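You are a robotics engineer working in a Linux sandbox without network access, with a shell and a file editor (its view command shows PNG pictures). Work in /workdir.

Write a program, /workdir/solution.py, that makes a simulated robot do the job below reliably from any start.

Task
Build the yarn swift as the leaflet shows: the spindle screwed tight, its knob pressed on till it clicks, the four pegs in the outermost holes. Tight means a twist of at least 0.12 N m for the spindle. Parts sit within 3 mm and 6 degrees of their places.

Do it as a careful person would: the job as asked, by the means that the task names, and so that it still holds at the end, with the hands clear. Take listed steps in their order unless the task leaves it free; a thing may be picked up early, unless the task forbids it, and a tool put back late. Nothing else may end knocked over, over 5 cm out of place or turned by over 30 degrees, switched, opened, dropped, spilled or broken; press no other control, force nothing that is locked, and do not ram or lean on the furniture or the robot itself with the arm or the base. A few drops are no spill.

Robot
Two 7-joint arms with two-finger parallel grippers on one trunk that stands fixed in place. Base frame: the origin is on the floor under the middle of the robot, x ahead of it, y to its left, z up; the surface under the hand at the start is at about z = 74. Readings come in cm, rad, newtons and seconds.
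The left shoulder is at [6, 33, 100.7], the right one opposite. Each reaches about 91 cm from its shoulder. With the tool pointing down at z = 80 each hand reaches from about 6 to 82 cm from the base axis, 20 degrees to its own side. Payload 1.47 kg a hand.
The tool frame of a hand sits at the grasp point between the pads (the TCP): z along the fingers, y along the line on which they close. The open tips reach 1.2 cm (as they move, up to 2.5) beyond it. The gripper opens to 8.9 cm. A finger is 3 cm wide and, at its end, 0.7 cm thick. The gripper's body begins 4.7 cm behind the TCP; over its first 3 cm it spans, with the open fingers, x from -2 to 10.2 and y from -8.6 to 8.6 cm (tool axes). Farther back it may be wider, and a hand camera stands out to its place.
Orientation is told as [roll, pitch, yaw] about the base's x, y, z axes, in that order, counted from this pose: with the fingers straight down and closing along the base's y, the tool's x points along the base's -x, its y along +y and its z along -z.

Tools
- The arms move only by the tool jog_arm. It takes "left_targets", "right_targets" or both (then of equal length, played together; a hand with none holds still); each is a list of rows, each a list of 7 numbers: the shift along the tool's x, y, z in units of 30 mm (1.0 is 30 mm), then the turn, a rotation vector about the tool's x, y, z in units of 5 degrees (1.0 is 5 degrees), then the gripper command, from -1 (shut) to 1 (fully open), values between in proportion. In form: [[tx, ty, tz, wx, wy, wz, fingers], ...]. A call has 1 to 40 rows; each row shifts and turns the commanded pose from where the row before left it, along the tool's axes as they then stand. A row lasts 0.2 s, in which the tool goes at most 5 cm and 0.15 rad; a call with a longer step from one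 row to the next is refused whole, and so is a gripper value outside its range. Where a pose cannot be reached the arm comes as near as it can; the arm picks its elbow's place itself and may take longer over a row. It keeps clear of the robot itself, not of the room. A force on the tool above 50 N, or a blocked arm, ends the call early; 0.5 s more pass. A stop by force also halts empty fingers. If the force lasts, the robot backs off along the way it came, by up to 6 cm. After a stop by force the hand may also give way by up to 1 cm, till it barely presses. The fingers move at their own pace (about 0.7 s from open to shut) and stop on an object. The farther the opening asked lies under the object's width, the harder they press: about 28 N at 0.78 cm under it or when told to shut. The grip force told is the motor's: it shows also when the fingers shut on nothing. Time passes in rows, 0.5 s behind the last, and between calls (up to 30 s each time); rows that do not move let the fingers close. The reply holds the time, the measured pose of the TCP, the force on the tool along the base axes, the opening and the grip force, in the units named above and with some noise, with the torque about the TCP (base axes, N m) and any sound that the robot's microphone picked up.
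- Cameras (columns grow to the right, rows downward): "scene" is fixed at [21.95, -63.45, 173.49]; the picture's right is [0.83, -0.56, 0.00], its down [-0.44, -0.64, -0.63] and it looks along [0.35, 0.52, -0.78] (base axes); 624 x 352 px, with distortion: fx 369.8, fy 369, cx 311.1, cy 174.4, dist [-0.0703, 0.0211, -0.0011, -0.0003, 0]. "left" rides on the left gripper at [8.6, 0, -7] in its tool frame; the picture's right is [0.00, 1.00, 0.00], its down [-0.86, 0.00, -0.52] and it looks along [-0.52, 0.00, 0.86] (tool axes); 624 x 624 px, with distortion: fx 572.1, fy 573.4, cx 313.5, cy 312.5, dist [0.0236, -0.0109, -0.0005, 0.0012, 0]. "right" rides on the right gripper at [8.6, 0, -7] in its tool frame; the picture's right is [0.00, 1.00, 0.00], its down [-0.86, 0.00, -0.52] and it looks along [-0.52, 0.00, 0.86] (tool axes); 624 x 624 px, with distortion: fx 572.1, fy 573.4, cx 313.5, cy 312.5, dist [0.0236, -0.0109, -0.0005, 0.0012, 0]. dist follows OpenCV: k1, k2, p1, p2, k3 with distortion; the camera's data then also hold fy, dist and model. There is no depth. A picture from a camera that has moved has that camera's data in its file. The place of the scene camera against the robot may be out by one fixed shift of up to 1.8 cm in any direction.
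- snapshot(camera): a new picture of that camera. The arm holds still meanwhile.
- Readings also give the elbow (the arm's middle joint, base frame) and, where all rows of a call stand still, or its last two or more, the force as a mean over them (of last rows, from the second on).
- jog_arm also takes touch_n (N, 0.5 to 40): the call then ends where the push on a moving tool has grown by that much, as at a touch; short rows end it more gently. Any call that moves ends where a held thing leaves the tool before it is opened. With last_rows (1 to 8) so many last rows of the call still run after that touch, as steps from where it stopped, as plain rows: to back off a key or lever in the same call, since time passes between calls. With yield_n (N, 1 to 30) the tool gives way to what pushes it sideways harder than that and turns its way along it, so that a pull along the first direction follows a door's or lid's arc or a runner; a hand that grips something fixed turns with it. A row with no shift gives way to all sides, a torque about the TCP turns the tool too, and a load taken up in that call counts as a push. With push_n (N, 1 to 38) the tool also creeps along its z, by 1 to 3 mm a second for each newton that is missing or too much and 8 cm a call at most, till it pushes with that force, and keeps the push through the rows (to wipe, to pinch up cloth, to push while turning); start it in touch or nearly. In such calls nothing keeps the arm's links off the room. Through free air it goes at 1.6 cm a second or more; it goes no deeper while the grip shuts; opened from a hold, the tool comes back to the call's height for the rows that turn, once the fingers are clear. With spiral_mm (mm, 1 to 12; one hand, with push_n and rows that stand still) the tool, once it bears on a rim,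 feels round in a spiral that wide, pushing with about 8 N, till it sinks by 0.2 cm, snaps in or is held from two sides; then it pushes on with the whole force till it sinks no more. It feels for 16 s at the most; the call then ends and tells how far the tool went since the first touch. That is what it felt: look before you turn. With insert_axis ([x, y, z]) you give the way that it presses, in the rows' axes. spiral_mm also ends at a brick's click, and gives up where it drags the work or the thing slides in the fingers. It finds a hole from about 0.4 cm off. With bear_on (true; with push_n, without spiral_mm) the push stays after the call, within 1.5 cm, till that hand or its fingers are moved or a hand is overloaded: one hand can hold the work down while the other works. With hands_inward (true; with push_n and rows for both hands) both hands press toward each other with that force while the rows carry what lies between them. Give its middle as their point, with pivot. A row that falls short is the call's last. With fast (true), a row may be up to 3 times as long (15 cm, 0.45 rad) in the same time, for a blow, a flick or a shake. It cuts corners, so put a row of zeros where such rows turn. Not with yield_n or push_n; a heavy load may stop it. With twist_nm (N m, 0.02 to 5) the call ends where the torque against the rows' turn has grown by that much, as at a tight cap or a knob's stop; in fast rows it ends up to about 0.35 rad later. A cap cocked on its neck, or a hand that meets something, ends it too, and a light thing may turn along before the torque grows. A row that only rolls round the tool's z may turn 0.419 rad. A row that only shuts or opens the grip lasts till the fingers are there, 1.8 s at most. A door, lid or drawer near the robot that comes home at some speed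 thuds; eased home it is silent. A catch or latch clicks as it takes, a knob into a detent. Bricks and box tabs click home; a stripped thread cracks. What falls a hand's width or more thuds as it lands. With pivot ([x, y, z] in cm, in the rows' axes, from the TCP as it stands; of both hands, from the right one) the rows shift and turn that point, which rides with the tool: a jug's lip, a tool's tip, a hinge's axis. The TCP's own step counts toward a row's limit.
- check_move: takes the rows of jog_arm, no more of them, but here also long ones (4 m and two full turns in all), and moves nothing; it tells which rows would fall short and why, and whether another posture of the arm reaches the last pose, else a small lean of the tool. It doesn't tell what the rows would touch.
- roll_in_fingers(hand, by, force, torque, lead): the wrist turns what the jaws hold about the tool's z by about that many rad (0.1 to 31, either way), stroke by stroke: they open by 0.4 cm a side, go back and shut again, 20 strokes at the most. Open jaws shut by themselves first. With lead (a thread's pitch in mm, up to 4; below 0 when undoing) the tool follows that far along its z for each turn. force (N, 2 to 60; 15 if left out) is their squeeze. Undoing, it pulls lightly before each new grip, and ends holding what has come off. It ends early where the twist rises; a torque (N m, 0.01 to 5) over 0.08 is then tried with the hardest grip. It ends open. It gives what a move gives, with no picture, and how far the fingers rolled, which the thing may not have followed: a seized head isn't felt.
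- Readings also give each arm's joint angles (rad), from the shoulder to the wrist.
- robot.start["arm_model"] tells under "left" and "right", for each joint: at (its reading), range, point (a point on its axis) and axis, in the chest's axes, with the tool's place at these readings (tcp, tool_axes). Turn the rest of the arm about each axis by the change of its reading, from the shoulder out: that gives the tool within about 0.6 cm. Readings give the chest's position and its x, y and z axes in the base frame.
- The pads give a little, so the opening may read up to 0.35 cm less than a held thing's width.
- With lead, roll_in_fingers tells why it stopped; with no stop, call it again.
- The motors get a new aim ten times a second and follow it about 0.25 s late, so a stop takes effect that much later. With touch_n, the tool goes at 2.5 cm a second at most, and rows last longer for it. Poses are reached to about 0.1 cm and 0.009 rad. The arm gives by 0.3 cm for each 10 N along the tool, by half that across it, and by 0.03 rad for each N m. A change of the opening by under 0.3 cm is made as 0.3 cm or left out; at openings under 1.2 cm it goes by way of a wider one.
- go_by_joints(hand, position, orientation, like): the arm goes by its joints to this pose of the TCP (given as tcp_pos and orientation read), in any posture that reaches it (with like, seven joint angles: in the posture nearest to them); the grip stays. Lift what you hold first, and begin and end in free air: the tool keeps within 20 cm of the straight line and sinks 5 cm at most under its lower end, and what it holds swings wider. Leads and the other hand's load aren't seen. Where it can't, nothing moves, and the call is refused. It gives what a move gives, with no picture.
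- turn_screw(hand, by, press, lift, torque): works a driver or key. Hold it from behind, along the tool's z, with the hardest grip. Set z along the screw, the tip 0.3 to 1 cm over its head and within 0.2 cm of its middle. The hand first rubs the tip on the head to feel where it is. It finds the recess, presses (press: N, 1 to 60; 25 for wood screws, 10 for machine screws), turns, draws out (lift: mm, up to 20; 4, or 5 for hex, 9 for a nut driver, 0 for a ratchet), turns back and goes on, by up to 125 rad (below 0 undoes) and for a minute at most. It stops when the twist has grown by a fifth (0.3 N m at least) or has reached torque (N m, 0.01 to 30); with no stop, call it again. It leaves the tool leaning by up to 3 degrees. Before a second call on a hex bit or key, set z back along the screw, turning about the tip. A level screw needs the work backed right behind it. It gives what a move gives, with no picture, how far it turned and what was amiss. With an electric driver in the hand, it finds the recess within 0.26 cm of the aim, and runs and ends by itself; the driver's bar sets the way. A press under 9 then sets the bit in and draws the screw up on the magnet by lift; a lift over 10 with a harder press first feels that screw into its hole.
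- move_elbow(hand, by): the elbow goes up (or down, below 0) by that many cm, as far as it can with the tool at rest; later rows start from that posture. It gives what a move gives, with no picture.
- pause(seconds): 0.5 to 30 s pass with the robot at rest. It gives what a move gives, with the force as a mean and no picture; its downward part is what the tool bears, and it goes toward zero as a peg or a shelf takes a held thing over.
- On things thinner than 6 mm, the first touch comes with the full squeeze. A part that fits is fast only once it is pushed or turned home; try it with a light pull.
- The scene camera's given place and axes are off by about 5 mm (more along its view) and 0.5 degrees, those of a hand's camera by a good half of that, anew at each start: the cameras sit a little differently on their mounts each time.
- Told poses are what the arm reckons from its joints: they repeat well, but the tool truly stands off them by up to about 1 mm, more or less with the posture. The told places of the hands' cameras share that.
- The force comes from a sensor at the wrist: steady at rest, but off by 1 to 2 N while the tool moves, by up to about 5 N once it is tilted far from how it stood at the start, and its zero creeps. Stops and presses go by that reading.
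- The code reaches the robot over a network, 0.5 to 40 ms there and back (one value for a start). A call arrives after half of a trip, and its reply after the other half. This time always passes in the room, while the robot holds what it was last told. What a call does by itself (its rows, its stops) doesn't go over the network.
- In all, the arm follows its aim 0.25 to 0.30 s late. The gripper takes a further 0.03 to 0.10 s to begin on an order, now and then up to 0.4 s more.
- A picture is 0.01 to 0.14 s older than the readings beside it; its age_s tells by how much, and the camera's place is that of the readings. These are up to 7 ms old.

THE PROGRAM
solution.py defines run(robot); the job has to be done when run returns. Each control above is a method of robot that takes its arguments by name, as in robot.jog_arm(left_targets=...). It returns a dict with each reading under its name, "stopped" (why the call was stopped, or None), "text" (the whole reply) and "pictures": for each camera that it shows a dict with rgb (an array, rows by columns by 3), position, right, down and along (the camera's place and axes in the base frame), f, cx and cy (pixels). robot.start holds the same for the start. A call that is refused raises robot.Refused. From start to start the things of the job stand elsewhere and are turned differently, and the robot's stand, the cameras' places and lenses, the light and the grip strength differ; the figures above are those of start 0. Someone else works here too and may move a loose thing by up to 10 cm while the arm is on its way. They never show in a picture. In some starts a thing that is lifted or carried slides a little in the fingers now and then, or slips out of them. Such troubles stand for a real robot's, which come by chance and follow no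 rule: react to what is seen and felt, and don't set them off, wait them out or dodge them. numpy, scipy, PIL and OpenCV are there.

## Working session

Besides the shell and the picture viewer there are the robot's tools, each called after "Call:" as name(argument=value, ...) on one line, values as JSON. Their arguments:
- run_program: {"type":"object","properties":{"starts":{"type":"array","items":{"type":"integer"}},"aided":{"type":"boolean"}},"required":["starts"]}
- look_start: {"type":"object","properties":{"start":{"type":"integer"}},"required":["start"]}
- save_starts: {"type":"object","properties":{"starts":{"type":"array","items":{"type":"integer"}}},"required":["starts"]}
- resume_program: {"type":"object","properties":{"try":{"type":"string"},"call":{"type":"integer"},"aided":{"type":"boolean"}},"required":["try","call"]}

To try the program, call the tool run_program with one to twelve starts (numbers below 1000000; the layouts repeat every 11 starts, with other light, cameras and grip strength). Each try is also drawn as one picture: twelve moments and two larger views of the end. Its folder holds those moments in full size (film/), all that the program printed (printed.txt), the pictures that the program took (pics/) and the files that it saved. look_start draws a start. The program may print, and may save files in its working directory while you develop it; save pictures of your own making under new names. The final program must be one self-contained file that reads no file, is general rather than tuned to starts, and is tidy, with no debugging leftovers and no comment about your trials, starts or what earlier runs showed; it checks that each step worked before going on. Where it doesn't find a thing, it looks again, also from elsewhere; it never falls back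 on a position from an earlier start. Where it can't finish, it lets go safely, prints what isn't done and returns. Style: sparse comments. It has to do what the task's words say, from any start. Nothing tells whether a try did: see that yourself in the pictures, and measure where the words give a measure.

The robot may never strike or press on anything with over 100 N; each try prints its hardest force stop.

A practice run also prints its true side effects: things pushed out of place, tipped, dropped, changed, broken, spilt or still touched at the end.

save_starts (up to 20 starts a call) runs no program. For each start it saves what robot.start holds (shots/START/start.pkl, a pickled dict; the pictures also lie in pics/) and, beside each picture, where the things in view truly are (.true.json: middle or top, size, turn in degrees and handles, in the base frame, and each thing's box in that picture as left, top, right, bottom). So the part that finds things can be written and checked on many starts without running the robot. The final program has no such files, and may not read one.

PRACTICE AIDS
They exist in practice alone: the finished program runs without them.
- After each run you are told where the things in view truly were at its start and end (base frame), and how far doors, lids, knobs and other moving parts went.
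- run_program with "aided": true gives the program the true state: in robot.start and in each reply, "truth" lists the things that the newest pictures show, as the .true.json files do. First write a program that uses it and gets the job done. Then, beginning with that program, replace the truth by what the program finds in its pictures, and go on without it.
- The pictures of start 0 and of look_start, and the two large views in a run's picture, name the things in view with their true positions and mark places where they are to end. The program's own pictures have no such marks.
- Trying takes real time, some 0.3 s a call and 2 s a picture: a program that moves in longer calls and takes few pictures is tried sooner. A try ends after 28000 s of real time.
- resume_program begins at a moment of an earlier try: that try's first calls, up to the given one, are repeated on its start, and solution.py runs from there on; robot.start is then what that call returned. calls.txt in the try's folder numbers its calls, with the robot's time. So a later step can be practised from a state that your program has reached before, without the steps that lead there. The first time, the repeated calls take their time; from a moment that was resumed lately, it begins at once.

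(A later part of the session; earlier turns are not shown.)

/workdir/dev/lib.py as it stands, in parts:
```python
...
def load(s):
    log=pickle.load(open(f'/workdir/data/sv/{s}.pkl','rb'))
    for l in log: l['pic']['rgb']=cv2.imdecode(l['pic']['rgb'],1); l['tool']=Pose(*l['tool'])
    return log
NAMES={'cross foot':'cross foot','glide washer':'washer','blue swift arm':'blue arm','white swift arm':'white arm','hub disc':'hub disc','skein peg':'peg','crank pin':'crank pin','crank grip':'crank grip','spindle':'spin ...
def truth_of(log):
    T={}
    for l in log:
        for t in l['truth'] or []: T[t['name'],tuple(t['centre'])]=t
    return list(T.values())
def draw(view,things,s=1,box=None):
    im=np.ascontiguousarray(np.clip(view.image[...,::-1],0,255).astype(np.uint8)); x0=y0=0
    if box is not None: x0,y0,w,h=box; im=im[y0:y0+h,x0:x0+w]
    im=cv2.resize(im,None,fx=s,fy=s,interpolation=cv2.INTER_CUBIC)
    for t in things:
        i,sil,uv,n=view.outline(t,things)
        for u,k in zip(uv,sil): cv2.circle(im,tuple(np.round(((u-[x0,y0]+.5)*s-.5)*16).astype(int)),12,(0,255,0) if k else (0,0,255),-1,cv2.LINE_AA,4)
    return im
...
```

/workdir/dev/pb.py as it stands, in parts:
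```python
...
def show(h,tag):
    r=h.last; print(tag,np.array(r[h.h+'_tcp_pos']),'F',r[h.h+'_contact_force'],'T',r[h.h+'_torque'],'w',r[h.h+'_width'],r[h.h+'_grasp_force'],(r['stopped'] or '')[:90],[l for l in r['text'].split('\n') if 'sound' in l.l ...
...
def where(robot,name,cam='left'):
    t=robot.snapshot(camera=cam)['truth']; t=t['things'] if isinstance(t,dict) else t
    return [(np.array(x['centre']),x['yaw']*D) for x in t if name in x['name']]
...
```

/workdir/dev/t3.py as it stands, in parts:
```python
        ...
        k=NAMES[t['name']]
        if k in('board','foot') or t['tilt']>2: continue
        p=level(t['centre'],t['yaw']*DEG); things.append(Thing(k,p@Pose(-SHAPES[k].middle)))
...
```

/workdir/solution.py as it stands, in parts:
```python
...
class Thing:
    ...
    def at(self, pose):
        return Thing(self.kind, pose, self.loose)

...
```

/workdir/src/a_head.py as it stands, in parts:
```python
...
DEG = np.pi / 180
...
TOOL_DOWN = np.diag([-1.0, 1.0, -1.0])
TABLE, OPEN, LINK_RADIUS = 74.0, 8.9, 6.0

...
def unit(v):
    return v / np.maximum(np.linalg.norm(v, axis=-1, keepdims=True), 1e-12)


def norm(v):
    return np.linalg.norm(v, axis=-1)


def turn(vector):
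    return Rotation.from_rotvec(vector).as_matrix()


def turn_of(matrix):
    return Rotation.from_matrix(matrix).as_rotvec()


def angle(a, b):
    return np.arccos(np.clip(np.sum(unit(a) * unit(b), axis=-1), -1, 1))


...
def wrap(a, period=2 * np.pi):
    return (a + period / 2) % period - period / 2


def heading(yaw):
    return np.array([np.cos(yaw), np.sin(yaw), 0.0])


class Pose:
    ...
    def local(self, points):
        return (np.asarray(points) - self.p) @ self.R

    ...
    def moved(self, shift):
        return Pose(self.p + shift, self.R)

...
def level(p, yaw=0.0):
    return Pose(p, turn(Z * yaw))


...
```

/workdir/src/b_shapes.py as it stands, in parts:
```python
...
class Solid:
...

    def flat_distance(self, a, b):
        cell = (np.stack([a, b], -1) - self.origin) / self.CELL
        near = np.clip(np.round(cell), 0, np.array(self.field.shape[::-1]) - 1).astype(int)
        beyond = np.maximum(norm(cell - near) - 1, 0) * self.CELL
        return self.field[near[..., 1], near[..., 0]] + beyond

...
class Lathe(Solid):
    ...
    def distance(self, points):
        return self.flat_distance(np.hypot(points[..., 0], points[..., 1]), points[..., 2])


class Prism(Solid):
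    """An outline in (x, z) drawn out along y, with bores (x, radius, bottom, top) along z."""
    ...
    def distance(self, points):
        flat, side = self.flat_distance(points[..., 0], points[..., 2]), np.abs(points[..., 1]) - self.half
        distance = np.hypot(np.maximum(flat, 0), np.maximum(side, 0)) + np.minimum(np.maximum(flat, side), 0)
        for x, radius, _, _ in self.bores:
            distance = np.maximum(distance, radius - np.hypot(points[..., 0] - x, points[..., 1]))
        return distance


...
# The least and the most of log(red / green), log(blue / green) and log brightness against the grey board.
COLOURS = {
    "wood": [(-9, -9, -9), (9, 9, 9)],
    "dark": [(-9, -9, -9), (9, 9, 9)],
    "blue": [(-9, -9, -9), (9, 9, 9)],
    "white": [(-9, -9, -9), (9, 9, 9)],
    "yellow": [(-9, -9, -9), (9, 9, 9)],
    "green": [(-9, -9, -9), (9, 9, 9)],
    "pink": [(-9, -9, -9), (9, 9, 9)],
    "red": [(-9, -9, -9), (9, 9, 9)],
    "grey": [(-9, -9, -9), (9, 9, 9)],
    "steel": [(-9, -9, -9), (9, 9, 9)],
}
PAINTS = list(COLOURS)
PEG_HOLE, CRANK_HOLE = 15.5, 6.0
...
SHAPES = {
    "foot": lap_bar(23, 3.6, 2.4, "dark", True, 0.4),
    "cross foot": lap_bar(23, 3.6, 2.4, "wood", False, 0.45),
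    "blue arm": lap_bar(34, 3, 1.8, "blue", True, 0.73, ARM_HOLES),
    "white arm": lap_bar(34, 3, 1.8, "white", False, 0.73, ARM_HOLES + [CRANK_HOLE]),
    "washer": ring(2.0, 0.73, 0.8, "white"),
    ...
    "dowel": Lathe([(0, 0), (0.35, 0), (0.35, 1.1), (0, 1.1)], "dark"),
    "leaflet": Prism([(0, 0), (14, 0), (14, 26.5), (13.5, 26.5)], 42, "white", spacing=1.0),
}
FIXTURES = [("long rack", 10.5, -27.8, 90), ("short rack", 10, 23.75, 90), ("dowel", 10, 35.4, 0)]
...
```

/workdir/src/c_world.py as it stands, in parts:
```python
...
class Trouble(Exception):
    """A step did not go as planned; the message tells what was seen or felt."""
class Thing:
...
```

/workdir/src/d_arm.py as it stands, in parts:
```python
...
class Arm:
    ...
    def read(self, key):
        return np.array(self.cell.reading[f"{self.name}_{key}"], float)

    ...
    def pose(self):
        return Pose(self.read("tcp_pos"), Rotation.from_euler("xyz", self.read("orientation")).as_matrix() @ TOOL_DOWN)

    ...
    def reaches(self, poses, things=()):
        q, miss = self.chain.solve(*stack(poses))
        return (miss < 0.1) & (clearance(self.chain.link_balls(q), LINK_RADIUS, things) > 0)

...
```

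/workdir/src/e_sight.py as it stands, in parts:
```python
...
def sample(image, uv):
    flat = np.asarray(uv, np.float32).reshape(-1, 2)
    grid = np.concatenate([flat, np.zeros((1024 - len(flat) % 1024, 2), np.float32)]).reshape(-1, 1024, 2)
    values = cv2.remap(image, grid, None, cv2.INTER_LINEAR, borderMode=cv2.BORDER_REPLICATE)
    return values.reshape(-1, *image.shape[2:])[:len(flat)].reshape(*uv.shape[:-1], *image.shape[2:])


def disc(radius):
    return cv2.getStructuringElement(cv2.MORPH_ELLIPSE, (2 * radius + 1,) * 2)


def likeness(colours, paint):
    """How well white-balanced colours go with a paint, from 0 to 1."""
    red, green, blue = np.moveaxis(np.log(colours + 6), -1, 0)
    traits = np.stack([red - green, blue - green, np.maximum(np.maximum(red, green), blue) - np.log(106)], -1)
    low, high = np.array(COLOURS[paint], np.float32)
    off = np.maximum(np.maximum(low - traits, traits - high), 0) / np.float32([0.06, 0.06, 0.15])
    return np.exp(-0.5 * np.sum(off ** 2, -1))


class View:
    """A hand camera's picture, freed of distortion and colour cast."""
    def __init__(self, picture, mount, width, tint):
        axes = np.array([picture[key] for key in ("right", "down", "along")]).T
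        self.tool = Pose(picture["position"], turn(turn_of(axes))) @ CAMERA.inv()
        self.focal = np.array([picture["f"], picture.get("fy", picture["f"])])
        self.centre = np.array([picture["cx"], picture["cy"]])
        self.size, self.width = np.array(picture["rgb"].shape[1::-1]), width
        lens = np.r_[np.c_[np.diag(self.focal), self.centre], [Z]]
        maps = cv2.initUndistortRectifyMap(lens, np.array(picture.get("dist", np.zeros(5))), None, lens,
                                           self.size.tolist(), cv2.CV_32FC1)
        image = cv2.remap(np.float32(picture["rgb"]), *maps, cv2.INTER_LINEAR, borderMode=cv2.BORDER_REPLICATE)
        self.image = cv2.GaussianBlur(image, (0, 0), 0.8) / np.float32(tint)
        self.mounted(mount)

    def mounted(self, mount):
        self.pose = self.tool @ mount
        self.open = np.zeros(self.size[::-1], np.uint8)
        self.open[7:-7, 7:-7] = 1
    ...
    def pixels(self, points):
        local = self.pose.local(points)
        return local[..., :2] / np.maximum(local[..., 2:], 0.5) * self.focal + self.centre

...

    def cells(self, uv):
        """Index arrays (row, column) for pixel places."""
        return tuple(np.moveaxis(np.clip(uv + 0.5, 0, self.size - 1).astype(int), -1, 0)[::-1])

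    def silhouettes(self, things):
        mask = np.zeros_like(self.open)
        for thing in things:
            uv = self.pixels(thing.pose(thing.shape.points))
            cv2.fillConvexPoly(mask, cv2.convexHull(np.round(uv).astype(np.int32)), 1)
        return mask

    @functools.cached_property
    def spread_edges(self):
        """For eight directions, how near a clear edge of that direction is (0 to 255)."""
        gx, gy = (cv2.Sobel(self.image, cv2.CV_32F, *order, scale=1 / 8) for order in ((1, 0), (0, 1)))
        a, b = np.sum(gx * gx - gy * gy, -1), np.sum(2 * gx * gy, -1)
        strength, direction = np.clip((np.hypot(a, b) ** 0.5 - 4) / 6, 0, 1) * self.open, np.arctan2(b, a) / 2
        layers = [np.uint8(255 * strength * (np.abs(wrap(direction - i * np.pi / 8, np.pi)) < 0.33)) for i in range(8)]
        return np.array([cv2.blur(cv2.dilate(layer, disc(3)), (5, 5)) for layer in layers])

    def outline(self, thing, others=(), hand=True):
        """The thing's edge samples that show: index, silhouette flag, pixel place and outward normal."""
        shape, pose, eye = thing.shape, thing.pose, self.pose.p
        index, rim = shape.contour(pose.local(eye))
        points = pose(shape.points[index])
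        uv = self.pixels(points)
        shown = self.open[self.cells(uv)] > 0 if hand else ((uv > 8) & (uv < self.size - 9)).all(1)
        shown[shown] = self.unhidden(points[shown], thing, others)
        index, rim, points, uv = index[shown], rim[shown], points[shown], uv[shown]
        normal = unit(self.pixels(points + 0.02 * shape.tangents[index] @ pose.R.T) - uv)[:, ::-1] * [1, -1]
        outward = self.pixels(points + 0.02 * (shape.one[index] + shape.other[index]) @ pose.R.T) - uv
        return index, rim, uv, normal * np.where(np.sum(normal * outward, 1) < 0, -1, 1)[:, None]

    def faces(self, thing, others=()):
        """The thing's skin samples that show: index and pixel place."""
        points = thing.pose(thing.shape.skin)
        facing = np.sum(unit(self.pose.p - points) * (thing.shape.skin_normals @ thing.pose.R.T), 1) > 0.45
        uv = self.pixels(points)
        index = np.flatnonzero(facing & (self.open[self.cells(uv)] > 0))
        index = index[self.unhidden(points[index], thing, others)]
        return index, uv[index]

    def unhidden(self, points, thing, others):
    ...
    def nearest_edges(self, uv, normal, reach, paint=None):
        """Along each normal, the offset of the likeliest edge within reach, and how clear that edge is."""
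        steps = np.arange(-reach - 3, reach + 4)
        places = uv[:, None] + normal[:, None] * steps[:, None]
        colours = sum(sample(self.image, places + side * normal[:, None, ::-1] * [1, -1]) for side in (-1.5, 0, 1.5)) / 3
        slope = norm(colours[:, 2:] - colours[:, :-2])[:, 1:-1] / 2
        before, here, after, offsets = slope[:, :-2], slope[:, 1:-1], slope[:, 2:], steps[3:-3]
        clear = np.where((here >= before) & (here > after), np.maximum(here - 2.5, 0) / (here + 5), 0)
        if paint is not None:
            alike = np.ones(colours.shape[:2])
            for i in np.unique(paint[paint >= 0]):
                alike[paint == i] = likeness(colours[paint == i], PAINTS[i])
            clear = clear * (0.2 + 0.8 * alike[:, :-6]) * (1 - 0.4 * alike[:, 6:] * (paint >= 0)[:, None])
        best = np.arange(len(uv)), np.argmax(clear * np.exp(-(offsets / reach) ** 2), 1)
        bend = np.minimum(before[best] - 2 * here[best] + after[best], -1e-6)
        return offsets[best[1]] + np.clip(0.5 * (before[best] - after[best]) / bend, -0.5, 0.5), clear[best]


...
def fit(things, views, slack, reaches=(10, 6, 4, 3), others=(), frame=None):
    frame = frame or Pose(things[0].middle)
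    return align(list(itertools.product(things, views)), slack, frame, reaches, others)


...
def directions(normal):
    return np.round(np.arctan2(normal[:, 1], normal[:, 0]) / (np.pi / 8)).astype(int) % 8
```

```bash
cd /workdir && sed -i "s/'swift work board':'board'}/'swift work board':'board','swift leaflet':'leaflet'}/" dev/lib.py && sed -i "s/if k in('board','foot') or/if k=='leaflet': print(t)\n        if k in('board','foot','leaflet') or/" dev/t3.py && time python3 dev/t3.py
```

```text
{'name': 'swift leaflet', 'centre': [92.7, -3.0, 87.3], 'size': [42.0, 19.3, 26.5], 'yaw': -90.0, 'tilt': 0, 'foot_top_z': [74.0, 100.5]}
11 l [0.78 0.8  0.9 ] [86, 84, 75, 82, 77, 76]
11 r [0.86 0.93 1.08] [82, 88, 93, 102, 107, 101]
{'name': 'swift leaflet', 'centre': [93.4, 4.5, 87.3], 'size': [42.0, 19.3, 26.5], 'yaw': -91.0, 'tilt': 0, 'foot_top_z': [74.0, 100.5]}
12 l [0.81 0.85 0.9 ] [92, 86, 78, 95, 85, 86]
12 r [0.96 1.01 1.04] [86, 97, 110, 111, 94, 110]
{'name': 'swift leaflet', 'centre': [93.4, -1.8, 87.3], 'size': [42.0, 19.3, 26.5], 'yaw': -89.0, 'tilt': 0, 'foot_top_z': [74.0, 100.5]}
13 l [0.87 0.88 0.92] [83, 86, 84, 96, 103, 87]
13 r [1.14 1.17 1.24] [103, 111, 117, 134, 130, 115]
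{'name': 'swift leaflet', 'centre': [92.7, 7.0, 87.3], 'size': [42.0, 19.3, 26.5], 'yaw': -90.0, 'tilt': 0, 'foot_top_z': [74.0, 100.5]}
14 l [0.99 0.98 1.02] [81, 93, 108, 110, 87, 69]
14 r [1.25 1.22 1.26] [102, 123, 119, 130, 122, 127]
{'name': 'swift leaflet', 'centre': [92.7, 2.0, 87.3], 'size': [42.0, 19.3, 26.5], 'yaw': -90.0, 'tilt': 0, 'foot_top_z': [74.0, 100.5]}
15 l [0.62 0.71 0.85] [71, 72, 62, 77, 77, 77]
15 r [0.88 0.95 1.1 ] [89, 92, 95, 102, 102, 92]
{'name': 'swift leaflet', 'centre': [92.7, 12.0, 87.3], 'size': [42.0, 19.3, 26.5], 'yaw': -90.0, 'tilt': 0, 'foot_top_z': [74.0, 100.5]}
16 l [0.79 0.83 0.9 ] [80, 85, 80, 91, 79, 81]
16 r [0.96 0.91 0.93] [71, 88, 88, 86, 99, 118]
{'name': 'swift leaflet', 'centre': [92.7, -3.0, 87.3], 'size': [42.0, 19.3, 26.5], 'yaw': -90.0, 'tilt': 0, 'foot_top_z': [74.0, 100.5]}
17 l [0.96 1.01 1.13] [91, 100, 104, 106, 98, 94]
17 r [1.02 1.13 1.29] [96, 111, 110, 127, 122, 109]
{'name': 'swift leaflet', 'centre': [93.3, 17.7, 87.3], 'size': [42.0, 19.3, 26.5], 'yaw': -90.0, 'tilt': 0, 'foot_top_z': [74.0, 100.5]}
18 l [0.79 0.82 0.93] [79, 84, 76, 86, 90, 91]
18 r [0.87 0.89 1.  ] [83, 83, 88, 97, 93, 111]
{'name': 'swift leaflet', 'centre': [93.1, 12.9, 87.3], 'size': [42.0, 19.3, 26.5], 'yaw': -91.0, 'tilt': 0, 'foot_top_z': [74.0, 100.5]}
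19 l [0.95 0.97 1.05] [81, 102, 96, 104, 100, 89]
19 r [1.03 1.05 1.11] [98, 110, 103, 102, 111, 108]
{'name': 'swift leaflet', 'centre': [92.7, -3.0, 87.3], 'size': [42.0, 19.3, 26.5], 'yaw': -90.0, 'tilt': 0, 'foot_top_z': [74.0, 100.5]}
20 l [0.83 0.86 0.89] [81, 82, 86, 95, 89, 86]
20 r [1.03 0.97 0.95] [80, 94, 100, 97, 97, 92]
{'name': 'swift leaflet', 'centre': [93.6, 7.9, 87.3], 'size': [42.0, 19.3, 26.5], 'yaw': -89.0, 'tilt': 0, 'foot_top_z': [74.0, 100.5]}
21 l [0.87 0.86 0.88] [85, 84, 79, 102, 110, 90]
21 r [0.87 0.88 0.89] [113, 97, 72, 98, 102, 108]
('blue', 'blue arm') 12168 [-0.67 -0.59 -0.5  -0.4  -0.32] [0.09 0.12 0.15 0.17 0.21] [-0.33  0.55  0.7   0.8   0.92]
('dark', 'dowel') 352 [0.33 0.35 0.37 0.39 0.41] [-0.41 -0.37 -0.34 -0.31 -0.28] [-0.05  0.13  0.28  0.41  0.51]
('dark', 'foot') 8877 [0.2  0.25 0.32 0.36 0.4 ] [-0.39 -0.32 -0.26 -0.18 -0.13] [-0.11  0.1   0.27  0.4   0.5 ]
('dark', 'long rack') 5062 [0.27 0.31 0.35 0.39 0.44] [-0.41 -0.35 -0.3  -0.25 -0.21] [-0.38 -0.08  0.06  0.19  0.29]
('dark', 'rail') 2609 [0.01 0.07 0.29 0.37 0.41] [-0.4  -0.32 -0.22 -0.06 -0.  ] [-0.59 -0.18  0.16  0.34  0.53]
('dark', 'short rack') 2556 [0.29 0.32 0.35 0.38 0.42] [-0.38 -0.34 -0.3  -0.25 -0.21] [-0.61 -0.03  0.15  0.29  0.42]
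('green', 'knob') 2632 [-0.7  -0.67 -0.61 -0.53 -0.41] [-0.6  -0.57 -0.54 -0.48 -0.39] [-0.35 -0.02  0.23  0.38  0.54]
('grey', 'board') 18846 [-0.03 -0.01 -0.    0.01  0.06] [-0.06 -0.01 -0.    0.01  0.03] [-0.57 -0.13  0.01  0.11  0.21]
('pink', 'peg') 3822 [0.4  0.51 0.56 0.59 0.62] [0.09 0.13 0.15 0.17 0.19] [0.35 0.54 0.69 0.83 0.9 ]
('red', 'crank grip') 539 [0.81 0.92 1.03 1.16 1.24] [-0.23 -0.16 -0.12 -0.09 -0.06] [-0.08  0.28  0.57  0.7   0.79]
('table', '') 19259 [0.12 0.16 0.18 0.2  0.21] [-0.36 -0.33 -0.3  -0.27 -0.22] [0.54 0.66 0.76 0.84 0.94]
('white', 'washer') 1245 [-0.    0.01  0.05  0.06  0.08] [-0.12 -0.1  -0.08 -0.07 -0.06] [0.71 0.79 0.87 0.91 1.  ]
('white', 'white arm') 8529 [-0.02  0.01  0.04  0.05  0.15] [-0.12 -0.09 -0.05 -0.03  0.02] [-0.45  0.71  0.84  0.92  0.98]
('wood', 'crank pin') 1009 [0.19 0.22 0.24 0.26 0.28] [-0.44 -0.4  -0.36 -0.32 -0.29] [0.23 0.43 0.63 0.78 0.88]
('wood', 'cross foot') 7844 [0.16 0.2  0.23 0.25 0.27] [-0.44 -0.41 -0.36 -0.27 -0.23] [0.53 0.67 0.79 0.91 0.99]
('wood', 'peg') 3021 [0.18 0.22 0.25 0.27 0.3 ] [-0.45 -0.42 -0.38 -0.33 -0.27] [0.03 0.24 0.46 0.66 0.81]
('yellow', 'hub disc') 902 [0.07 0.17 0.19 0.21 0.21] [-1.19 -1.11 -1.01 -0.79 -0.7 ] [0.55 0.66 0.74 0.8  0.87]
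('blue arm', 'left') 11 [-0.03 -0.   -0.05] [0.04 0.05 0.04]
('blue arm', 'right') 8 [-0.01  0.08 -0.01] [0.05 0.04 0.08]
('board', 'left') 11 [0. 0. 0.] [0. 0. 0.]
('board', 'right') 11 [0. 0. 0.] [0. 0. 0.]
('crank grip', 'left') 11 [-0.03 -0.    0.01] [0.04 0.06 0.04]
('crank pin', 'left') 11 [-0.04  0.    0.07] [0.04 0.05 0.04]
('cross foot', 'left') 10 [-0.04  0.   -0.03] [0.04 0.06 0.03]
('cross foot', 'right') 3 [0.02 0.06 0.02] [0.03 0.02 0.02]
('dowel', 'left') 11 [0.   0.02 0.02] [0.04 0.06 0.02]
('foot', 'left') 11 [-0.01 -0.   -0.01] [0.06 0.06 0.03]
('foot', 'right') 11 [-0.01  0.06 -0.01] [0.08 0.04 0.05]
('hub disc', 'right') 9 [-0.05  0.06 -0.01] [0.08 0.05 0.06]
('knob', 'left') 1 [0.15 0.05 0.  ] [0. 0. 0.]
('knob', 'right') 9 [-0.03  0.05 -0.01] [0.08 0.06 0.05]
('long rack', 'left') 6 [-0.    0.   -0.02] [0.06 0.03 0.01]
('long rack', 'right') 11 [-0.02  0.2  -0.08] [0.08 0.12 0.05]
('peg', 'left') 10 [ 0.   -0.02 -0.01] [0.06 0.05 0.03]
('peg', 'right') 37 [-0.03  0.06  0.02] [0.08 0.06 0.05]
('rail', 'left') 16 [-0.    0.11 -0.04] [0.05 0.06 0.02]
('rail', 'right') 44 [-0.07  0.12 -0.01] [0.06 0.07 0.05]
('short rack', 'left') 11 [-0.04  0.02 -0.03] [0.04 0.06 0.04]
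('short rack', 'right') 4 [0.02 0.05 0.03] [0.04 0.05 0.03]
('washer', 'left') 6 [ 0.04 -0.    0.05] [0.05 0.08 0.04]
('washer', 'right') 8 [-0.03  0.06  0.06] [0.07 0.04 0.03]
('white arm', 'left') 7 [ 0.02 -0.01  0.02] [0.08 0.06 0.06]
('white arm', 'right') 8 [-0.04  0.06  0.03] [0.09 0.06 0.03]
real	0m16.424s
user	0m16.440s
sys	0m0.270s
```

```bash
cd /workdir && python3 - <<'E'
import re
s=open('/workdir/src/b_shapes.py').read()
a=s.index('COLOURS = {'); b=s.index('PAINTS = list')
s=s[:a]+'''COLOURS = {
    "wood": [(0.15, -0.47, 0.0), (0.29, -0.24, 1.4)],
    "dark": [(0.22, -0.42, -0.9), (0.46, -0.14, 0.5)],
    "blue": [(-0.75, 0.06, -0.9), (-0.3, 0.26, 1.4)],
    "white": [(-0.04, -0.13, 0.45), (0.09, 0.03, 1.4)],
    "yellow": [(0.05, -1.3, 0.0), (0.25, -0.68, 1.4)],
    "green": [(-0.8, -0.65, -0.8), (-0.38, -0.35, 0.9)],
    "pink": [(0.36, 0.05, 0.0), (0.68, 0.22, 1.4)],
    "red": [(0.65, -0.3, -0.6), (1.4, 0.0, 1.2)],
    "grey": [(-0.05, -0.06, -0.6), (0.05, 0.06, 0.35)],
    "steel": [(-0.06, -0.12, -0.8), (0.1, 0.06, 1.2)],
}
'''+s[b:]
s=s.replace('Prism([(0, 0), (14, 0), (14, 26.5), (13.5, 26.5)], 42','Prism([(0, 0), (19.3, 0), (14, 26.5), (13.5, 26.5)], 42')
s=s.replace('''    def flat_distance(self, a, b):''','''    @functools.cached_property
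    def balls(self):
        """Balls (x, y, z, radius) that cover the solid."""
        counts = np.ceil((self.high - self.low) / (0.7 if self.round else 1.1)).astype(int)
        cell = (self.high - self.low) / counts
        centres = self.low + cell * (np.indices(counts).reshape(3, -1).T + 0.5)
        centres = centres[self.distance(centres) < 0.3 * cell.max()]
        return np.c_[centres, np.full(len(centres), 0.7 * cell.max())]

    def flat_distance(self, a, b):''')
open('/workdir/src/b_shapes.py','w').write(s)
E
cat > src/f_find.py <<'E'


# ---------------------------------------------------------------- finding things

FREE = [1.5, 1.5, 1.5, 0.4, 0.4, 0.4]
LEVEL = [1.5, 1.5, 0.3, 0.003, 0.003, 0.2]
RESTS = {"peg": (0, 92), "spindle": (0, 103), "crank pin": (0, 97), "crank grip": (0, 90), "knob": (0, 70, 105, 140, 180),
         "washer": (0, 30, 90), "hub disc": (0, 30, 90)}


def spaced(count, most):
    return np.linspace(0, count - 1, min(count, most)).astype(int)


def evidence(thing, shifts, view, others=()):
    """For the thing moved by each shift: edge hits, edge samples, paint hits and paint samples in the view."""
    sums, shape = np.zeros((4, len(shifts))), thing.shape
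    index, rim, _, normal = view.outline(thing, others, hand=False)
    some = spaced(len(index), 90)
    cells = view.cells(view.pixels(thing.pose(shape.points[index[some]]) + shifts[:, None]))
    weight = view.open[cells] * (0.4 + 0.6 * rim[some]) * len(index) / max(len(some), 1)
    sums[:2] = np.sum(weight * view.spread_edges[(directions(normal[some]), *cells)], 1) / 255, weight.sum(1)
    index = view.faces(thing, others)
    for paint in np.unique(shape.skin_paint[index]):
        own = index[shape.skin_paint[index] == paint]
        cells = view.cells(view.pixels(thing.pose(shape.skin[own[spaced(len(own), 30)]]) + shifts[:, None]))
        sums[2:] += np.mean(view.open[cells] * view.paint(paint)[cells], 1) / 255 * len(own), \
            np.mean(view.open[cells], 1) * len(own)
    return sums


def merit(sums):
    return sums[0] / (sums[1] + 12) * (0.1 + 0.9 * sums[2] / (sums[3] + 2))


def best_shift(thing, shifts, views, others=()):
    scores = merit(sum(evidence(thing, shifts, view, others) for view in views))
    return scores.max(), thing.pose.moved(shifts[np.argmax(scores)])


def agreement(thing, views, others=()):
    """How well the pictures bear the thing out where it is held to be (0 to 1)."""
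    sums = np.zeros(4)
    for view in views:
        index, rim, uv, normal = view.outline(thing, others)
        if len(index) > 2:
            offset, clear = view.nearest_edges(uv, normal, 4)
            weight, pixel = 0.25 + 0.75 * rim, view.focal[0] / norm(thing.middle - view.pose.p)
            sums[:2] += weight @ (np.minimum(clear / 0.35, 1) / (1 + (offset / (1 + 0.03 * pixel)) ** 4)), weight.sum()
        index = view.faces(thing, others)
        colours = sample(view.image, view.pixels(thing.pose(thing.shape.skin[index])))
        sums[2:] += likeness(colours, thing.shape.skin_paint[index]).sum(), len(index)
    return merit(sums)


def rest_turns(kind):
    shape = SHAPES[kind]
    for tilt in np.array(RESTS.get(kind, [0])) * DEG:
        span = (2 * np.pi * np.sin(tilt) if shape.round else np.pi / 1.5) * shape.radius
        count = int(span / 0.7) + 1
        for yaw in np.arange(count) * (2 * np.pi if shape.round else np.pi) / count:
            yield turn(Z * yaw) @ turn(Y * tilt)


def ground(points, board):
    """The height of the board or of the table under points."""
    return np.where((np.abs(board.pose.local(points)[..., :2]) < board.shape.high[:2]).all(-1), BOARD_TOP, TABLE)


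def guesses(kind, view, known, board, near):
    """Poses (score, pose) that one picture suggests for a thing that is not among the known ones."""
    shape = SHAPES[kind]
    paint = PAINTS.index("pink") if kind == "peg" else np.bincount(shape.skin_paint).argmax()
    anchor = shape.skin[shape.skin_paint == paint].mean(0) * Z
    pixel = view.focal[0] / norm(view.on_level(view.centre[None], BOARD_TOP)[0] - view.pose.p)
    free = 1 - cv2.dilate(view.silhouettes([t for t in known if paint in t.shape.skin_paint]), disc(3))
    painted = cv2.morphologyEx(np.uint8(view.paint(paint) > 110) * view.open * free, cv2.MORPH_OPEN, disc(2))
    edged = np.uint8(view.spread_edges.max(0) > 128) * painted
    seeds = (cv2.distanceTransform(1 - edged, cv2.DIST_L2, 3) < 1.2 * pixel) & (free > 0)
    step = int(pixel * (0.3 if shape.round else 0.5))
    seeds = np.argwhere(seeds[::step, ::step])[:, ::-1] * step
    low = view.on_level(seeds, BOARD_TOP + 1)
    seeds = seeds[(np.abs(low[:, :2] - TABLE_MIDDLE) < TABLE_HALF).all(1)]
    tiles, found = seeds // 125 @ [1, 100], []
    for R in rest_turns(kind):
        height = (R @ anchor)[2] - (shape.points @ R[2]).min()
        floor = ground(view.on_level(seeds, BOARD_TOP + height), board)
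        places = view.on_level(seeds, floor + height)
        wanted = near(places)
        for tile in np.unique(tiles[wanted]):
            some = places[wanted & (tiles == tile)]
            thing = Thing(kind, Pose(some.mean(0) - R @ anchor, R))
            found.append(best_shift(thing, some - some.mean(0), [view]))
    return found


def settled(thing, views, known):
    """Fits a roughly placed thing to the pictures; returns how well they agree."""
    fit([thing], views, FREE, (12, 8, 5, 3), known)
    if thing.kind == "knob":
        centre, trials = thing.pose([0, 0, 0.9]), [thing]
        for R in rest_turns("knob"):
            trials.append(thing.at(Pose(centre - 0.9 * R[:, 2], R)))
        trials = sorted(trials, key=lambda trial: -agreement(trial, views, known))[:4]
        for trial in trials:
            fit([trial], views, FREE, (6, 4, 3), known, Pose(centre))
        thing.pose = max(trials, key=lambda trial: agreement(trial, views, known)).pose
    if thing.kind == "white arm":
        ring = np.array([[CRANK_HOLE, 0, 1.8] + 0.9 * heading(a) for a in range(6)])
        red = [sum(likeness(sample(view.image, view.pixels(thing.pose(ring * [side, 1, 1]))), PAINTS.index("red")).sum()
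                   for view in views) for side in (1, -1)]
        if red[1] > red[0] + 1:
            thing.pose = thing.pose @ level([0, 0, 0], np.pi)
    return agreement(thing, views, known)


def find(kind, views, known, count=1, near=lambda places: np.ones(len(places), bool)):
    """Up to count things of a kind that the pictures show besides the known ones."""
    board = next(thing for thing in known if thing.kind == "board")
    leads = [(score, Thing(kind, pose), view) for view in views for score, pose in guesses(kind, view, known, board, near)]
    leads.sort(key=lambda lead: -lead[0])
    tried, found = [], []
    for score, thing, view in leads:
        if score < 0.15 or len(tried) >= 8 + 3 * count:
            break
        if any(alike(thing, other) for other in tried + [sure for quality, sure in found if quality > SURE]):
            continue
        tried.append(thing.at(thing.pose))
        seeing = [v for v in views if len(v.outline(thing)[0]) > 8]
        ray = unit(thing.middle - view.pose.p)
        thing.pose = best_shift(thing, np.arange(-3.2, 1.1, 0.4)[:, None] * ray, seeing, known)[1]
        quality = settled(thing, seeing, known)
        if thing.pose(thing.shape.points)[:, 2].min() > TABLE - 0.6 and not overlap(thing, known):
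            found.append((quality, thing))
    chosen = []
    for quality, thing in sorted(found, key=lambda pair: -pair[0]):
        if quality > LIKELY and len(chosen) < count and not overlap(thing, chosen):
            thing.quality = quality
            chosen.append(thing)
    find.found = found
    return chosen


def alike(a, b):
    sense = a.pose.R[:, 2 if a.shape.round else 0] @ b.pose.R[:, 2 if a.shape.round else 0]
    return norm(a.middle - b.middle) < 0.4 * a.shape.radius + 0.3 and (a.shape.radius < 3 or abs(sense) > 0.9
                                                                    and (sense > 0 or not a.shape.round))


def overlap(thing, others, depth=0.3):
    """Those of the others into which the thing reaches."""
    points = thing.pose(np.concatenate([thing.shape.skin, thing.shape.balls[:, :3]]))
    return [other for other in others if other is not thing and other.shape.distance(other.pose.local(points)).min() < -depth]


def find_board(views):
    """The board with its racks, and the leaflet behind it."""
    grey = np.concatenate([view.on_level(np.argwhere((view.paint(PAINTS.index("grey")) * view.open)[::8, ::8] > 200)[:, ::-1] * 8,
                                         BOARD_TOP) for view in views])
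    plan = np.zeros((2 * np.array(TABLE_HALF[::-1])).astype(int), np.uint8)
    cells = np.round(grey[:, :2] - TABLE_MIDDLE + TABLE_HALF).astype(int)
    plan[tuple(cells[((cells >= 0) & (cells < plan.shape[::-1])).all(1)].T[::-1])] = 1
    plan = cv2.morphologyEx(cv2.morphologyEx(plan, cv2.MORPH_CLOSE, disc(1)), cv2.MORPH_OPEN, disc(2))
    cover = cv2.blur(np.float32(plan), (34, 82), borderType=cv2.BORDER_CONSTANT)
    if cover.max() < 0.4:
        raise Trouble("the work board is not in sight")
    rough = np.r_[np.array(cv2.minMaxLoc(cover)[3]) + TABLE_MIDDLE - TABLE_HALF, TABLE]
    grid = np.array([(x, y, 0) for x in np.arange(-4, 4.1, 0.4) for y in np.arange(-5, 5.1, 0.4)])
    trials = [best_shift(Thing("board", level(rough, yaw * DEG)), grid, views) for yaw in range(-6, 7)]
    board = Thing("board", max(trials, key=lambda trial: trial[0])[1], loose=False)
    things = [board] + [Thing(kind, board.pose @ level([x, y, 0.9], yaw * DEG), loose=False) for kind, x, y, yaw in FIXTURES]
    fit(things, views, LEVEL, (10, 5, 3), things)
    grid = np.array([(x, y, 0) for x in np.arange(-2, 5, 0.5) for y in np.arange(-14, 14.1, 0.5)])
    leaflet = Thing("leaflet", board.pose @ Pose([18, 0, 0]), loose=False)
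    leaflet.pose = best_shift(leaflet, grid, views)[1]
    fit([leaflet], views, LEVEL, (10, 5))
    return things + [leaflet]


def white_balance(views):
    """The camera's tint, taking the commonest dull colour in the pictures for the grey board."""
    colours = []
    for view in views:
        uv = np.argwhere(view.open[::6, ::6])[:, ::-1] * 6
        places = view.on_level(uv, BOARD_TOP)
        colours.append(sample(view.image, uv[(np.abs(places[:, :2] - TABLE_MIDDLE) < TABLE_HALF).all(1)]))
    colours = np.concatenate(colours) + 1
    chroma = np.log(colours[:, ::2] / colours[:, 1:2])
    middle = np.array([-0.03, 0.06])
    for width in (0.25, 0.15, 0.08, 0.05):
        near = norm(chroma - middle) < width
        middle = np.median(chroma[near], 0)
    return np.median(colours[near], 0) / 100
E
python3 - <<'E'
s=open('/workdir/src/e_sight.py').read()
s=s.replace('''    """How well white-balanced colours go with a paint, from 0 to 1."""''','''    """How well white-balanced colours go with paints (by index), from 0 to 1."""''')
s=s.replace('''    low, high = np.array(COLOURS[paint], np.float32)
''','''    low, high = np.moveaxis(np.float32(list(COLOURS.values()))[paint], -2, 0)
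''')
s=s.replace('''            alike = np.ones(colours.shape[:2])
            for i in np.unique(paint[paint >= 0]):
                alike[paint == i] = likeness(colours[paint == i], PAINTS[i])
            clear = clear * (0.2 + 0.8 * alike[:, :-6]) * (1 - 0.4 * alike[:, 6:] * (paint >= 0)[:, None])
''','''            own = likeness(colours, paint[:, None])
            clear = clear * np.where(paint[:, None] < 0, 1, (0.2 + 0.8 * own[:, :-6]) * (1 - 0.4 * own[:, 6:]))
''')
s=s.replace('''    def cells(self, uv):''','''    def on_level(self, uv, height):
        rays = self.rays(uv)
        return self.pose.p + rays * ((height - self.pose.p[2]) / np.minimum(rays[:, 2], -0.05))[:, None]

    def paint(self, index):
        if index not in self.paints:
            self.paints[index] = cv2.resize(np.uint8(255 * likeness(self.image[::2, ::2], index)), self.size.tolist())
        return self.paints[index]

    def cells(self, uv):''')
s=s.replace('''        self.mounted(mount)

    def mounted(self, mount):
        self.pose = self.tool @ mount
''','''        self.pose, self.paints = self.tool @ mount, {}
''')
s=s.replace('''        """The thing's skin samples that show: index and pixel place."""''','''        """The index of the thing's skin samples that show."""''')
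s=s.replace('''        uv = self.pixels(points)
        index = np.flatnonzero(facing & (self.open[self.cells(uv)] > 0))
        index = index[self.unhidden(points[index], thing, others)]
        return index, uv[index]
''','''        index = np.flatnonzero(facing & (self.open[self.cells(self.pixels(points))] > 0))
        return index[self.unhidden(points[index], thing, others)]
''')
open('/workdir/src/e_sight.py','w').write(s)
s=open('/workdir/src/a_head.py').read()
s=s.replace("TABLE, OPEN, LINK_RADIUS = 74.0, 8.9, 6.0","""TABLE, BOARD_TOP = 74.0, 74.9
TABLE_MIDDLE, TABLE_HALF = np.array([65.0, 0.0]), np.array([36.0, 66.0])
OPEN, LINK_RADIUS = 8.9, 6.0
LIKELY, SURE = 0.3, 0.55""")
open('/workdir/src/a_head.py','w').write(s)
E
cat > dev/t4.py <<'E'
exec(open('dev/lib.py').read())
M=pickle.load(open('data/mounts.pkl','rb'))
def views_of(s,log):
    V=[]
    for h in('left','right'):
        L=[l for l in log if l['hand']==h and l['tag']=='survey']
        tint=white_balance([View(l['pic'],Pose(*M[s,h]),l['width'],np.ones(3)) for l in L])
        V+=[View(l['pic'],Pose(*M[s,h]),l['width'],tint) for l in L]
    return V
if __name__=='__main__':
  for s in map(int,sys.argv[1:]):
    log=load(s); T=truth_of(log); t0=time.time(); V=views_of(s,log)
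    known=find_board(V); out=f'{s} board {known[0].pose.p} {known[0].pose.yaw/DEG:.1f} leaflet {known[-1].pose.p} {known[-1].pose.yaw/DEG:.1f} {time.time()-t0:.0f}s\n'
    for kind,n in [('foot',1),('blue arm',1),('white arm',1),('cross foot',1),('peg',4),('washer',1),('hub disc',1),('knob',1),('crank grip',1),('spindle',1),('crank pin',1)]:
        t0=time.time(); F=find(kind,V,known,n); known+=F
        out+=f'  {kind:10s} {time.time()-t0:4.1f}s '+('MISSING ' if len(F)<n else '')
        for f in F:
            c=[t for t in T if NAMES[t['name']]==kind]
            if not c: continue
            t=min(c,key=lambda t:norm(t['centre']-f.middle)); e=norm(t['centre']-f.middle); tilt=angle(f.pose.axis,Z)/DEG
            out+=f"q{f.quality:.2f} e{e:.2f} t{tilt:.0f}/{t['tilt']} "+('' if f.shape.round else f"y{wrap(f.pose.yaw/DEG-t['yaw'],360 if kind=='white arm' else 180):.1f} ")+('!!! ' if e>.35 or abs(tilt-t['tilt'])>8 else '')
        rest=[q for q,t in find.found if not overlap(t,F) and t not in F]
        out+=f"| other {max(rest,default=0):.2f}\n"
    print(out,end='',flush=True)
    pickle.dump([(t.kind,t.pose.p,t.pose.R,t.loose) for t in known],open(f'data/sv/k{s}.pkl','wb'))
E
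OMP_NUM_THREADS=1 python3 dev/t4.py 11 & OMP_NUM_THREADS=1 python3 dev/t4.py 14; wait
```

```text
14 board [64.96  7.32 73.86] 0.0 leaflet [83.16  7.02 73.9 ] 0.1 3s
  foot       23.2s q0.77 e0.04 t1/0 y0.0 | other 0.53
  blue arm   13.9s q0.83 e0.08 t0/0 y0.1 | other 0.03
  white arm  13.3s q0.66 e0.15 t2/3 y-0.2 | other 0.05
  cross foot 27.1s q0.94 e0.07 t0/0 y0.0 | other 0.29
  peg         5.1s q0.79 e0.39 t1/0 !!! q0.77 e0.28 t1/0 q0.66 e0.24 t93/92 q0.65 e0.21 t0/0 | other 0.15
  washer      2.6s q0.59 e0.46 t21/12 !!! | other 0.44
  hub disc    1.1s q0.66 e0.18 t7/0 | other 0.11
  knob        2.6s q0.66 e0.59 t63/122 !!! | other 0.00
  crank grip  2.5s q0.87 e0.05 t1/0 | other 0.11
  spindle    39.1s q0.83 e0.45 t100/103 !!! | other 0.18
  crank pin  25.0s q0.81 e0.13 t1/0 | other 0.36
11 board [64.92 -2.97 73.89] 0.0 leaflet [83.09 -3.05 73.96] 0.0 3s
  foot       20.8s q0.73 e0.07 t1/0 y-0.0 | other 0.21
  blue arm   14.3s q0.79 e0.10 t0/0 y0.0 | other 0.00
  white arm  18.4s q0.76 e0.08 t1/0 y0.2 | other 0.30
  cross foot 26.4s q0.88 e0.07 t0/0 y-0.1 | other 0.00
  peg         4.9s q0.87 e0.08 t0/0 q0.84 e0.31 t1/0 q0.83 e0.18 t0/0 q0.82 e0.27 t0/0 | other 0.26
  washer      4.6s q0.73 e0.13 t13/15 | other 0.47
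  hub disc    1.0s q0.78 e0.10 t7/0 | other 0.09
  knob        2.0s q0.80 e0.38 t59/143 !!! | other 0.00
  crank grip  1.8s q0.82 e0.09 t1/0 | other 0.00
  spindle    40.1s q0.79 e0.24 t101/103 | other 0.19
  crank pin  25.5s q0.76 e0.35 t2/0 | other 0.33
```

```bash
cd /workdir && cat > dev/t5.py <<'E'
exec(open('dev/t4.py').read().split("if __name__")[0])
s=int(sys.argv[1]); log=load(s); V=views_of(s,log); T=truth_of(log)
known=[Thing(k,Pose(p,R),l) for k,p,R,l in pickle.load(open(f'data/sv/k{s}.pkl','rb'))]
for f in known:
    c=[t for t in T if NAMES[t['name']]==f.kind]
    if c: t=min(c,key=lambda t:norm(t['centre']-f.middle)); print(f.kind,f.middle-t['centre'],t['size'])
cv2.imwrite('v/a.png',tile([draw(V[int(i)],known,1.5) for i in sys.argv[2:]],2))
E
python3 dev/t5.py 14 7 8
```

```text
board [-0.04  0.32 -1.09] [82.0, 34.0, 2.9]
leaflet [ 0.12  0.05 -0.16] [42.0, 19.3, 26.5]
foot [-0.02  0.02 -0.03] [23.0, 3.6, 2.4]
blue arm [-0.05  0.01 -0.06] [34.0, 3.0, 1.8]
white arm [-0.08  0.13  0.02] [34.0, 3.0, 1.8]
cross foot [-0.05  0.   -0.04] [23.0, 3.6, 2.4]
peg [-0.02  0.15  0.36] [2.4, 2.4, 9.6]
peg [-0.01  0.11  0.26] [2.4, 2.4, 9.6]
peg [-0.06  0.2   0.11] [2.4, 2.4, 9.6]
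peg [-0.07  0.18  0.08] [2.4, 2.4, 9.6]
washer [0.03 0.08 0.45] [4.2, 4.0, 0.8]
hub disc [0.01 0.12 0.14] [3.4, 3.2, 0.8]
knob [0.14 0.52 0.24] [2.8, 2.7, 2.3]
crank grip [-0.04  0.02 -0.03] [2.1, 2.0, 3.6]
spindle [-0.   -0.06  0.45] [3.0, 3.0, 7.7]
crank pin [-0.04 -0.    0.13] [1.8, 1.8, 6.2]
```

View /workdir/v/a.png

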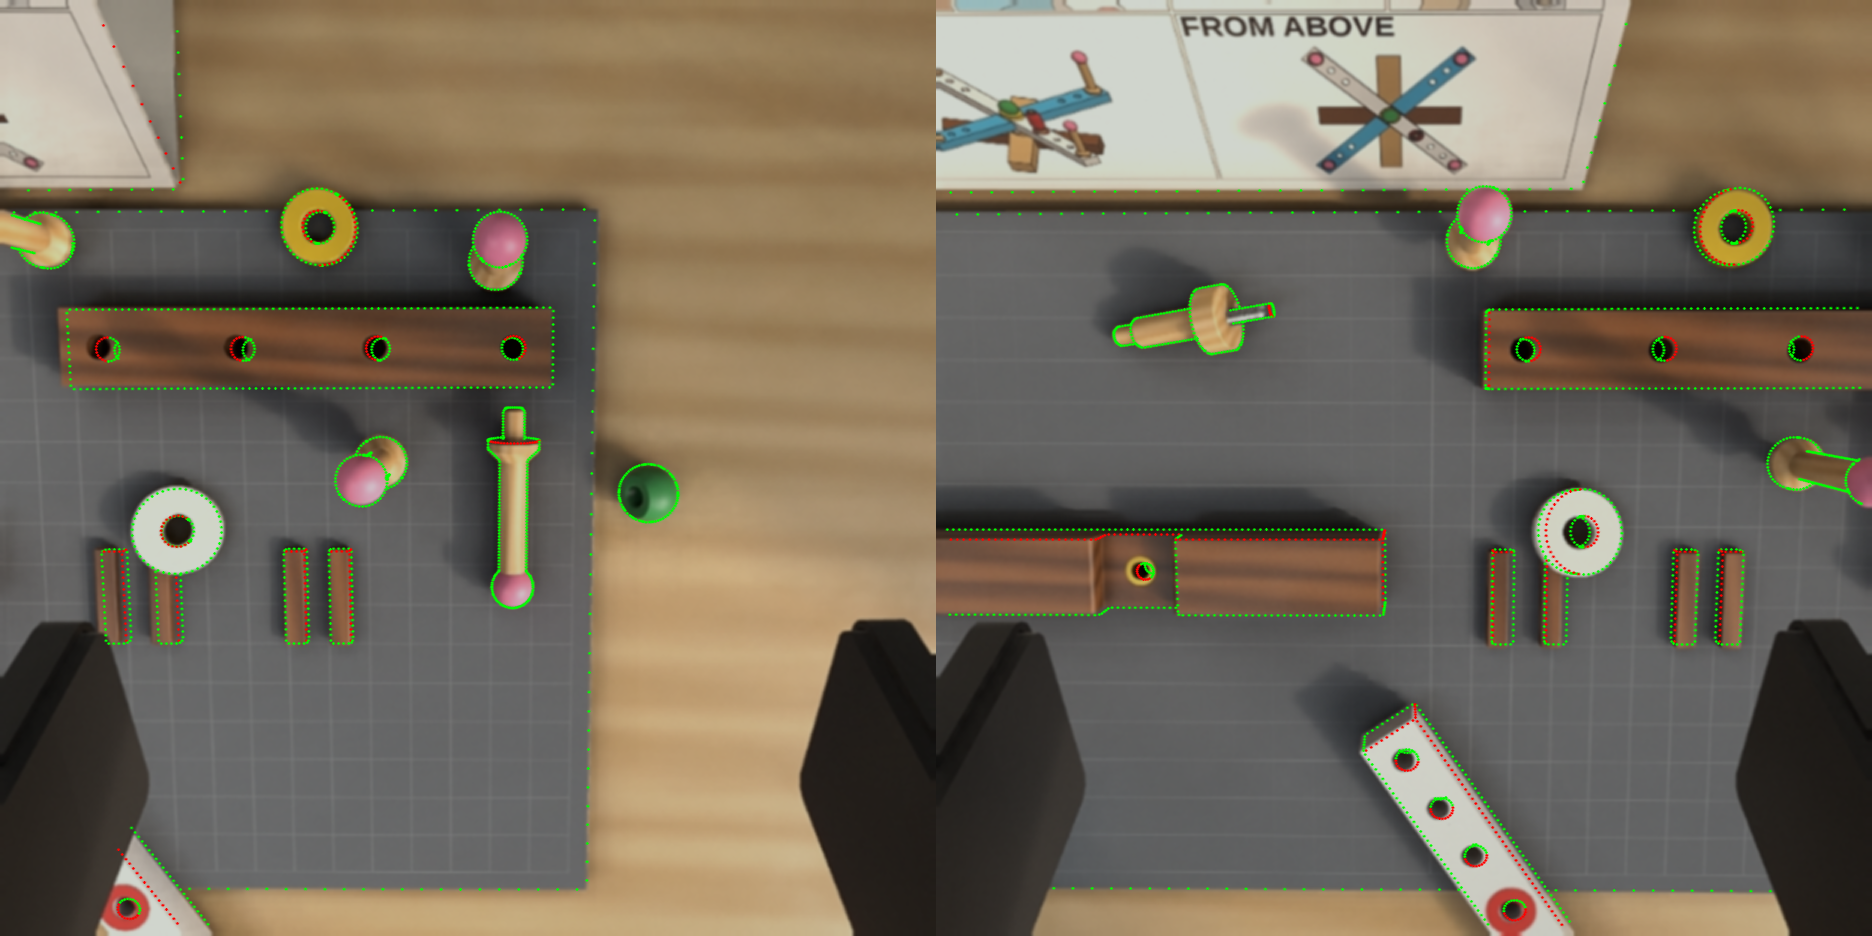

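```bash
cd /workdir && cat > dev/t6.py <<'E'
exec(open('dev/t4.py').read().split("if __name__")[0])
for s in map(int,sys.argv[1:]):
    log=load(s); T=truth_of(log); V=views_of(s,log)
    y0=[t for t in T if t['name']=='blue swift arm'][0]['centre'][1]-22.5
    def scene():
        things=[Thing('board',level([65,y0,74]))]+[Thing(k,level([65+x,y0+y,74.9],a*DEG)) for k,x,y,a in FIXTURES]
        things.append(Thing('foot',level([65,y0,74.9],-np.pi/2)))
        for t in T:
            k=NAMES[t['name']]
            if k in('board','foot','leaflet') or t['tilt']>2: continue
            things.append(Thing(k,level(t['centre'],t['yaw']*DEG)@Pose(-SHAPES[k].middle)))
        return things
    for i in (0,1,2,3,4,6,7,8,9):
        v=V[i]; th=scene(); c=v.on_level(v.centre[None],76)[0]
        m=fit(th,[v],[1,1,1,.01,.01,.01],(8,5,3,3),th,Pose(c))
        print(s,i,m(c)-c,turn_of(m.R)/DEG)
E
python3 dev/t6.py 14 11
```

```text
14 0 [-0.06 -0.01 -0.11] [-0.01  0.02 -0.01]
14 1 [-0.06  0.02 -0.05] [ 0.04 -0.1  -0.02]
14 2 [-0.03  0.04 -0.07] [-0.02 -0.11  0.03]
14 3 [-0.03  0.03 -0.1 ] [ 0.08 -0.11  0.08]
14 4 [-0.04 -0.01 -0.09] [-0.04 -0.21  0.04]
14 6 [ 0.11  0.34 -0.01] [-0.01  0.05 -0.04]
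14 7 [-0.    0.23 -0.04] [ 0.33  0.04 -0.3 ]
14 8 [-0.03  0.18  0.02] [ 0.18 -0.07 -0.24]
14 9 [-0.05  0.16 -0.08] [ 0.24 -0.16 -0.32]
11 0 [-0.06 -0.1  -0.07] [-0.14  0.11  0.05]
11 1 [-0.07 -0.06 -0.07] [-0.06  0.07  0.  ]
11 2 [-0.1  -0.06 -0.04] [-0.19 -0.01  0.05]
11 3 [-0.1  -0.02 -0.08] [-0.05 -0.28  0.01]
11 4 [-0.08 -0.05 -0.03] [-0.09 -0.15  0.08]
11 6 [-0.05  0.04 -0.08] [0.27 0.03 0.06]
11 7 [-0.05  0.01 -0.02] [0.19 0.11 0.06]
11 8 [-0.08  0.   -0.02] [-0.    0.12  0.02]
11 9 [-0.08  0.   -0.02] [ 0.03 -0.03 -0.01]
```

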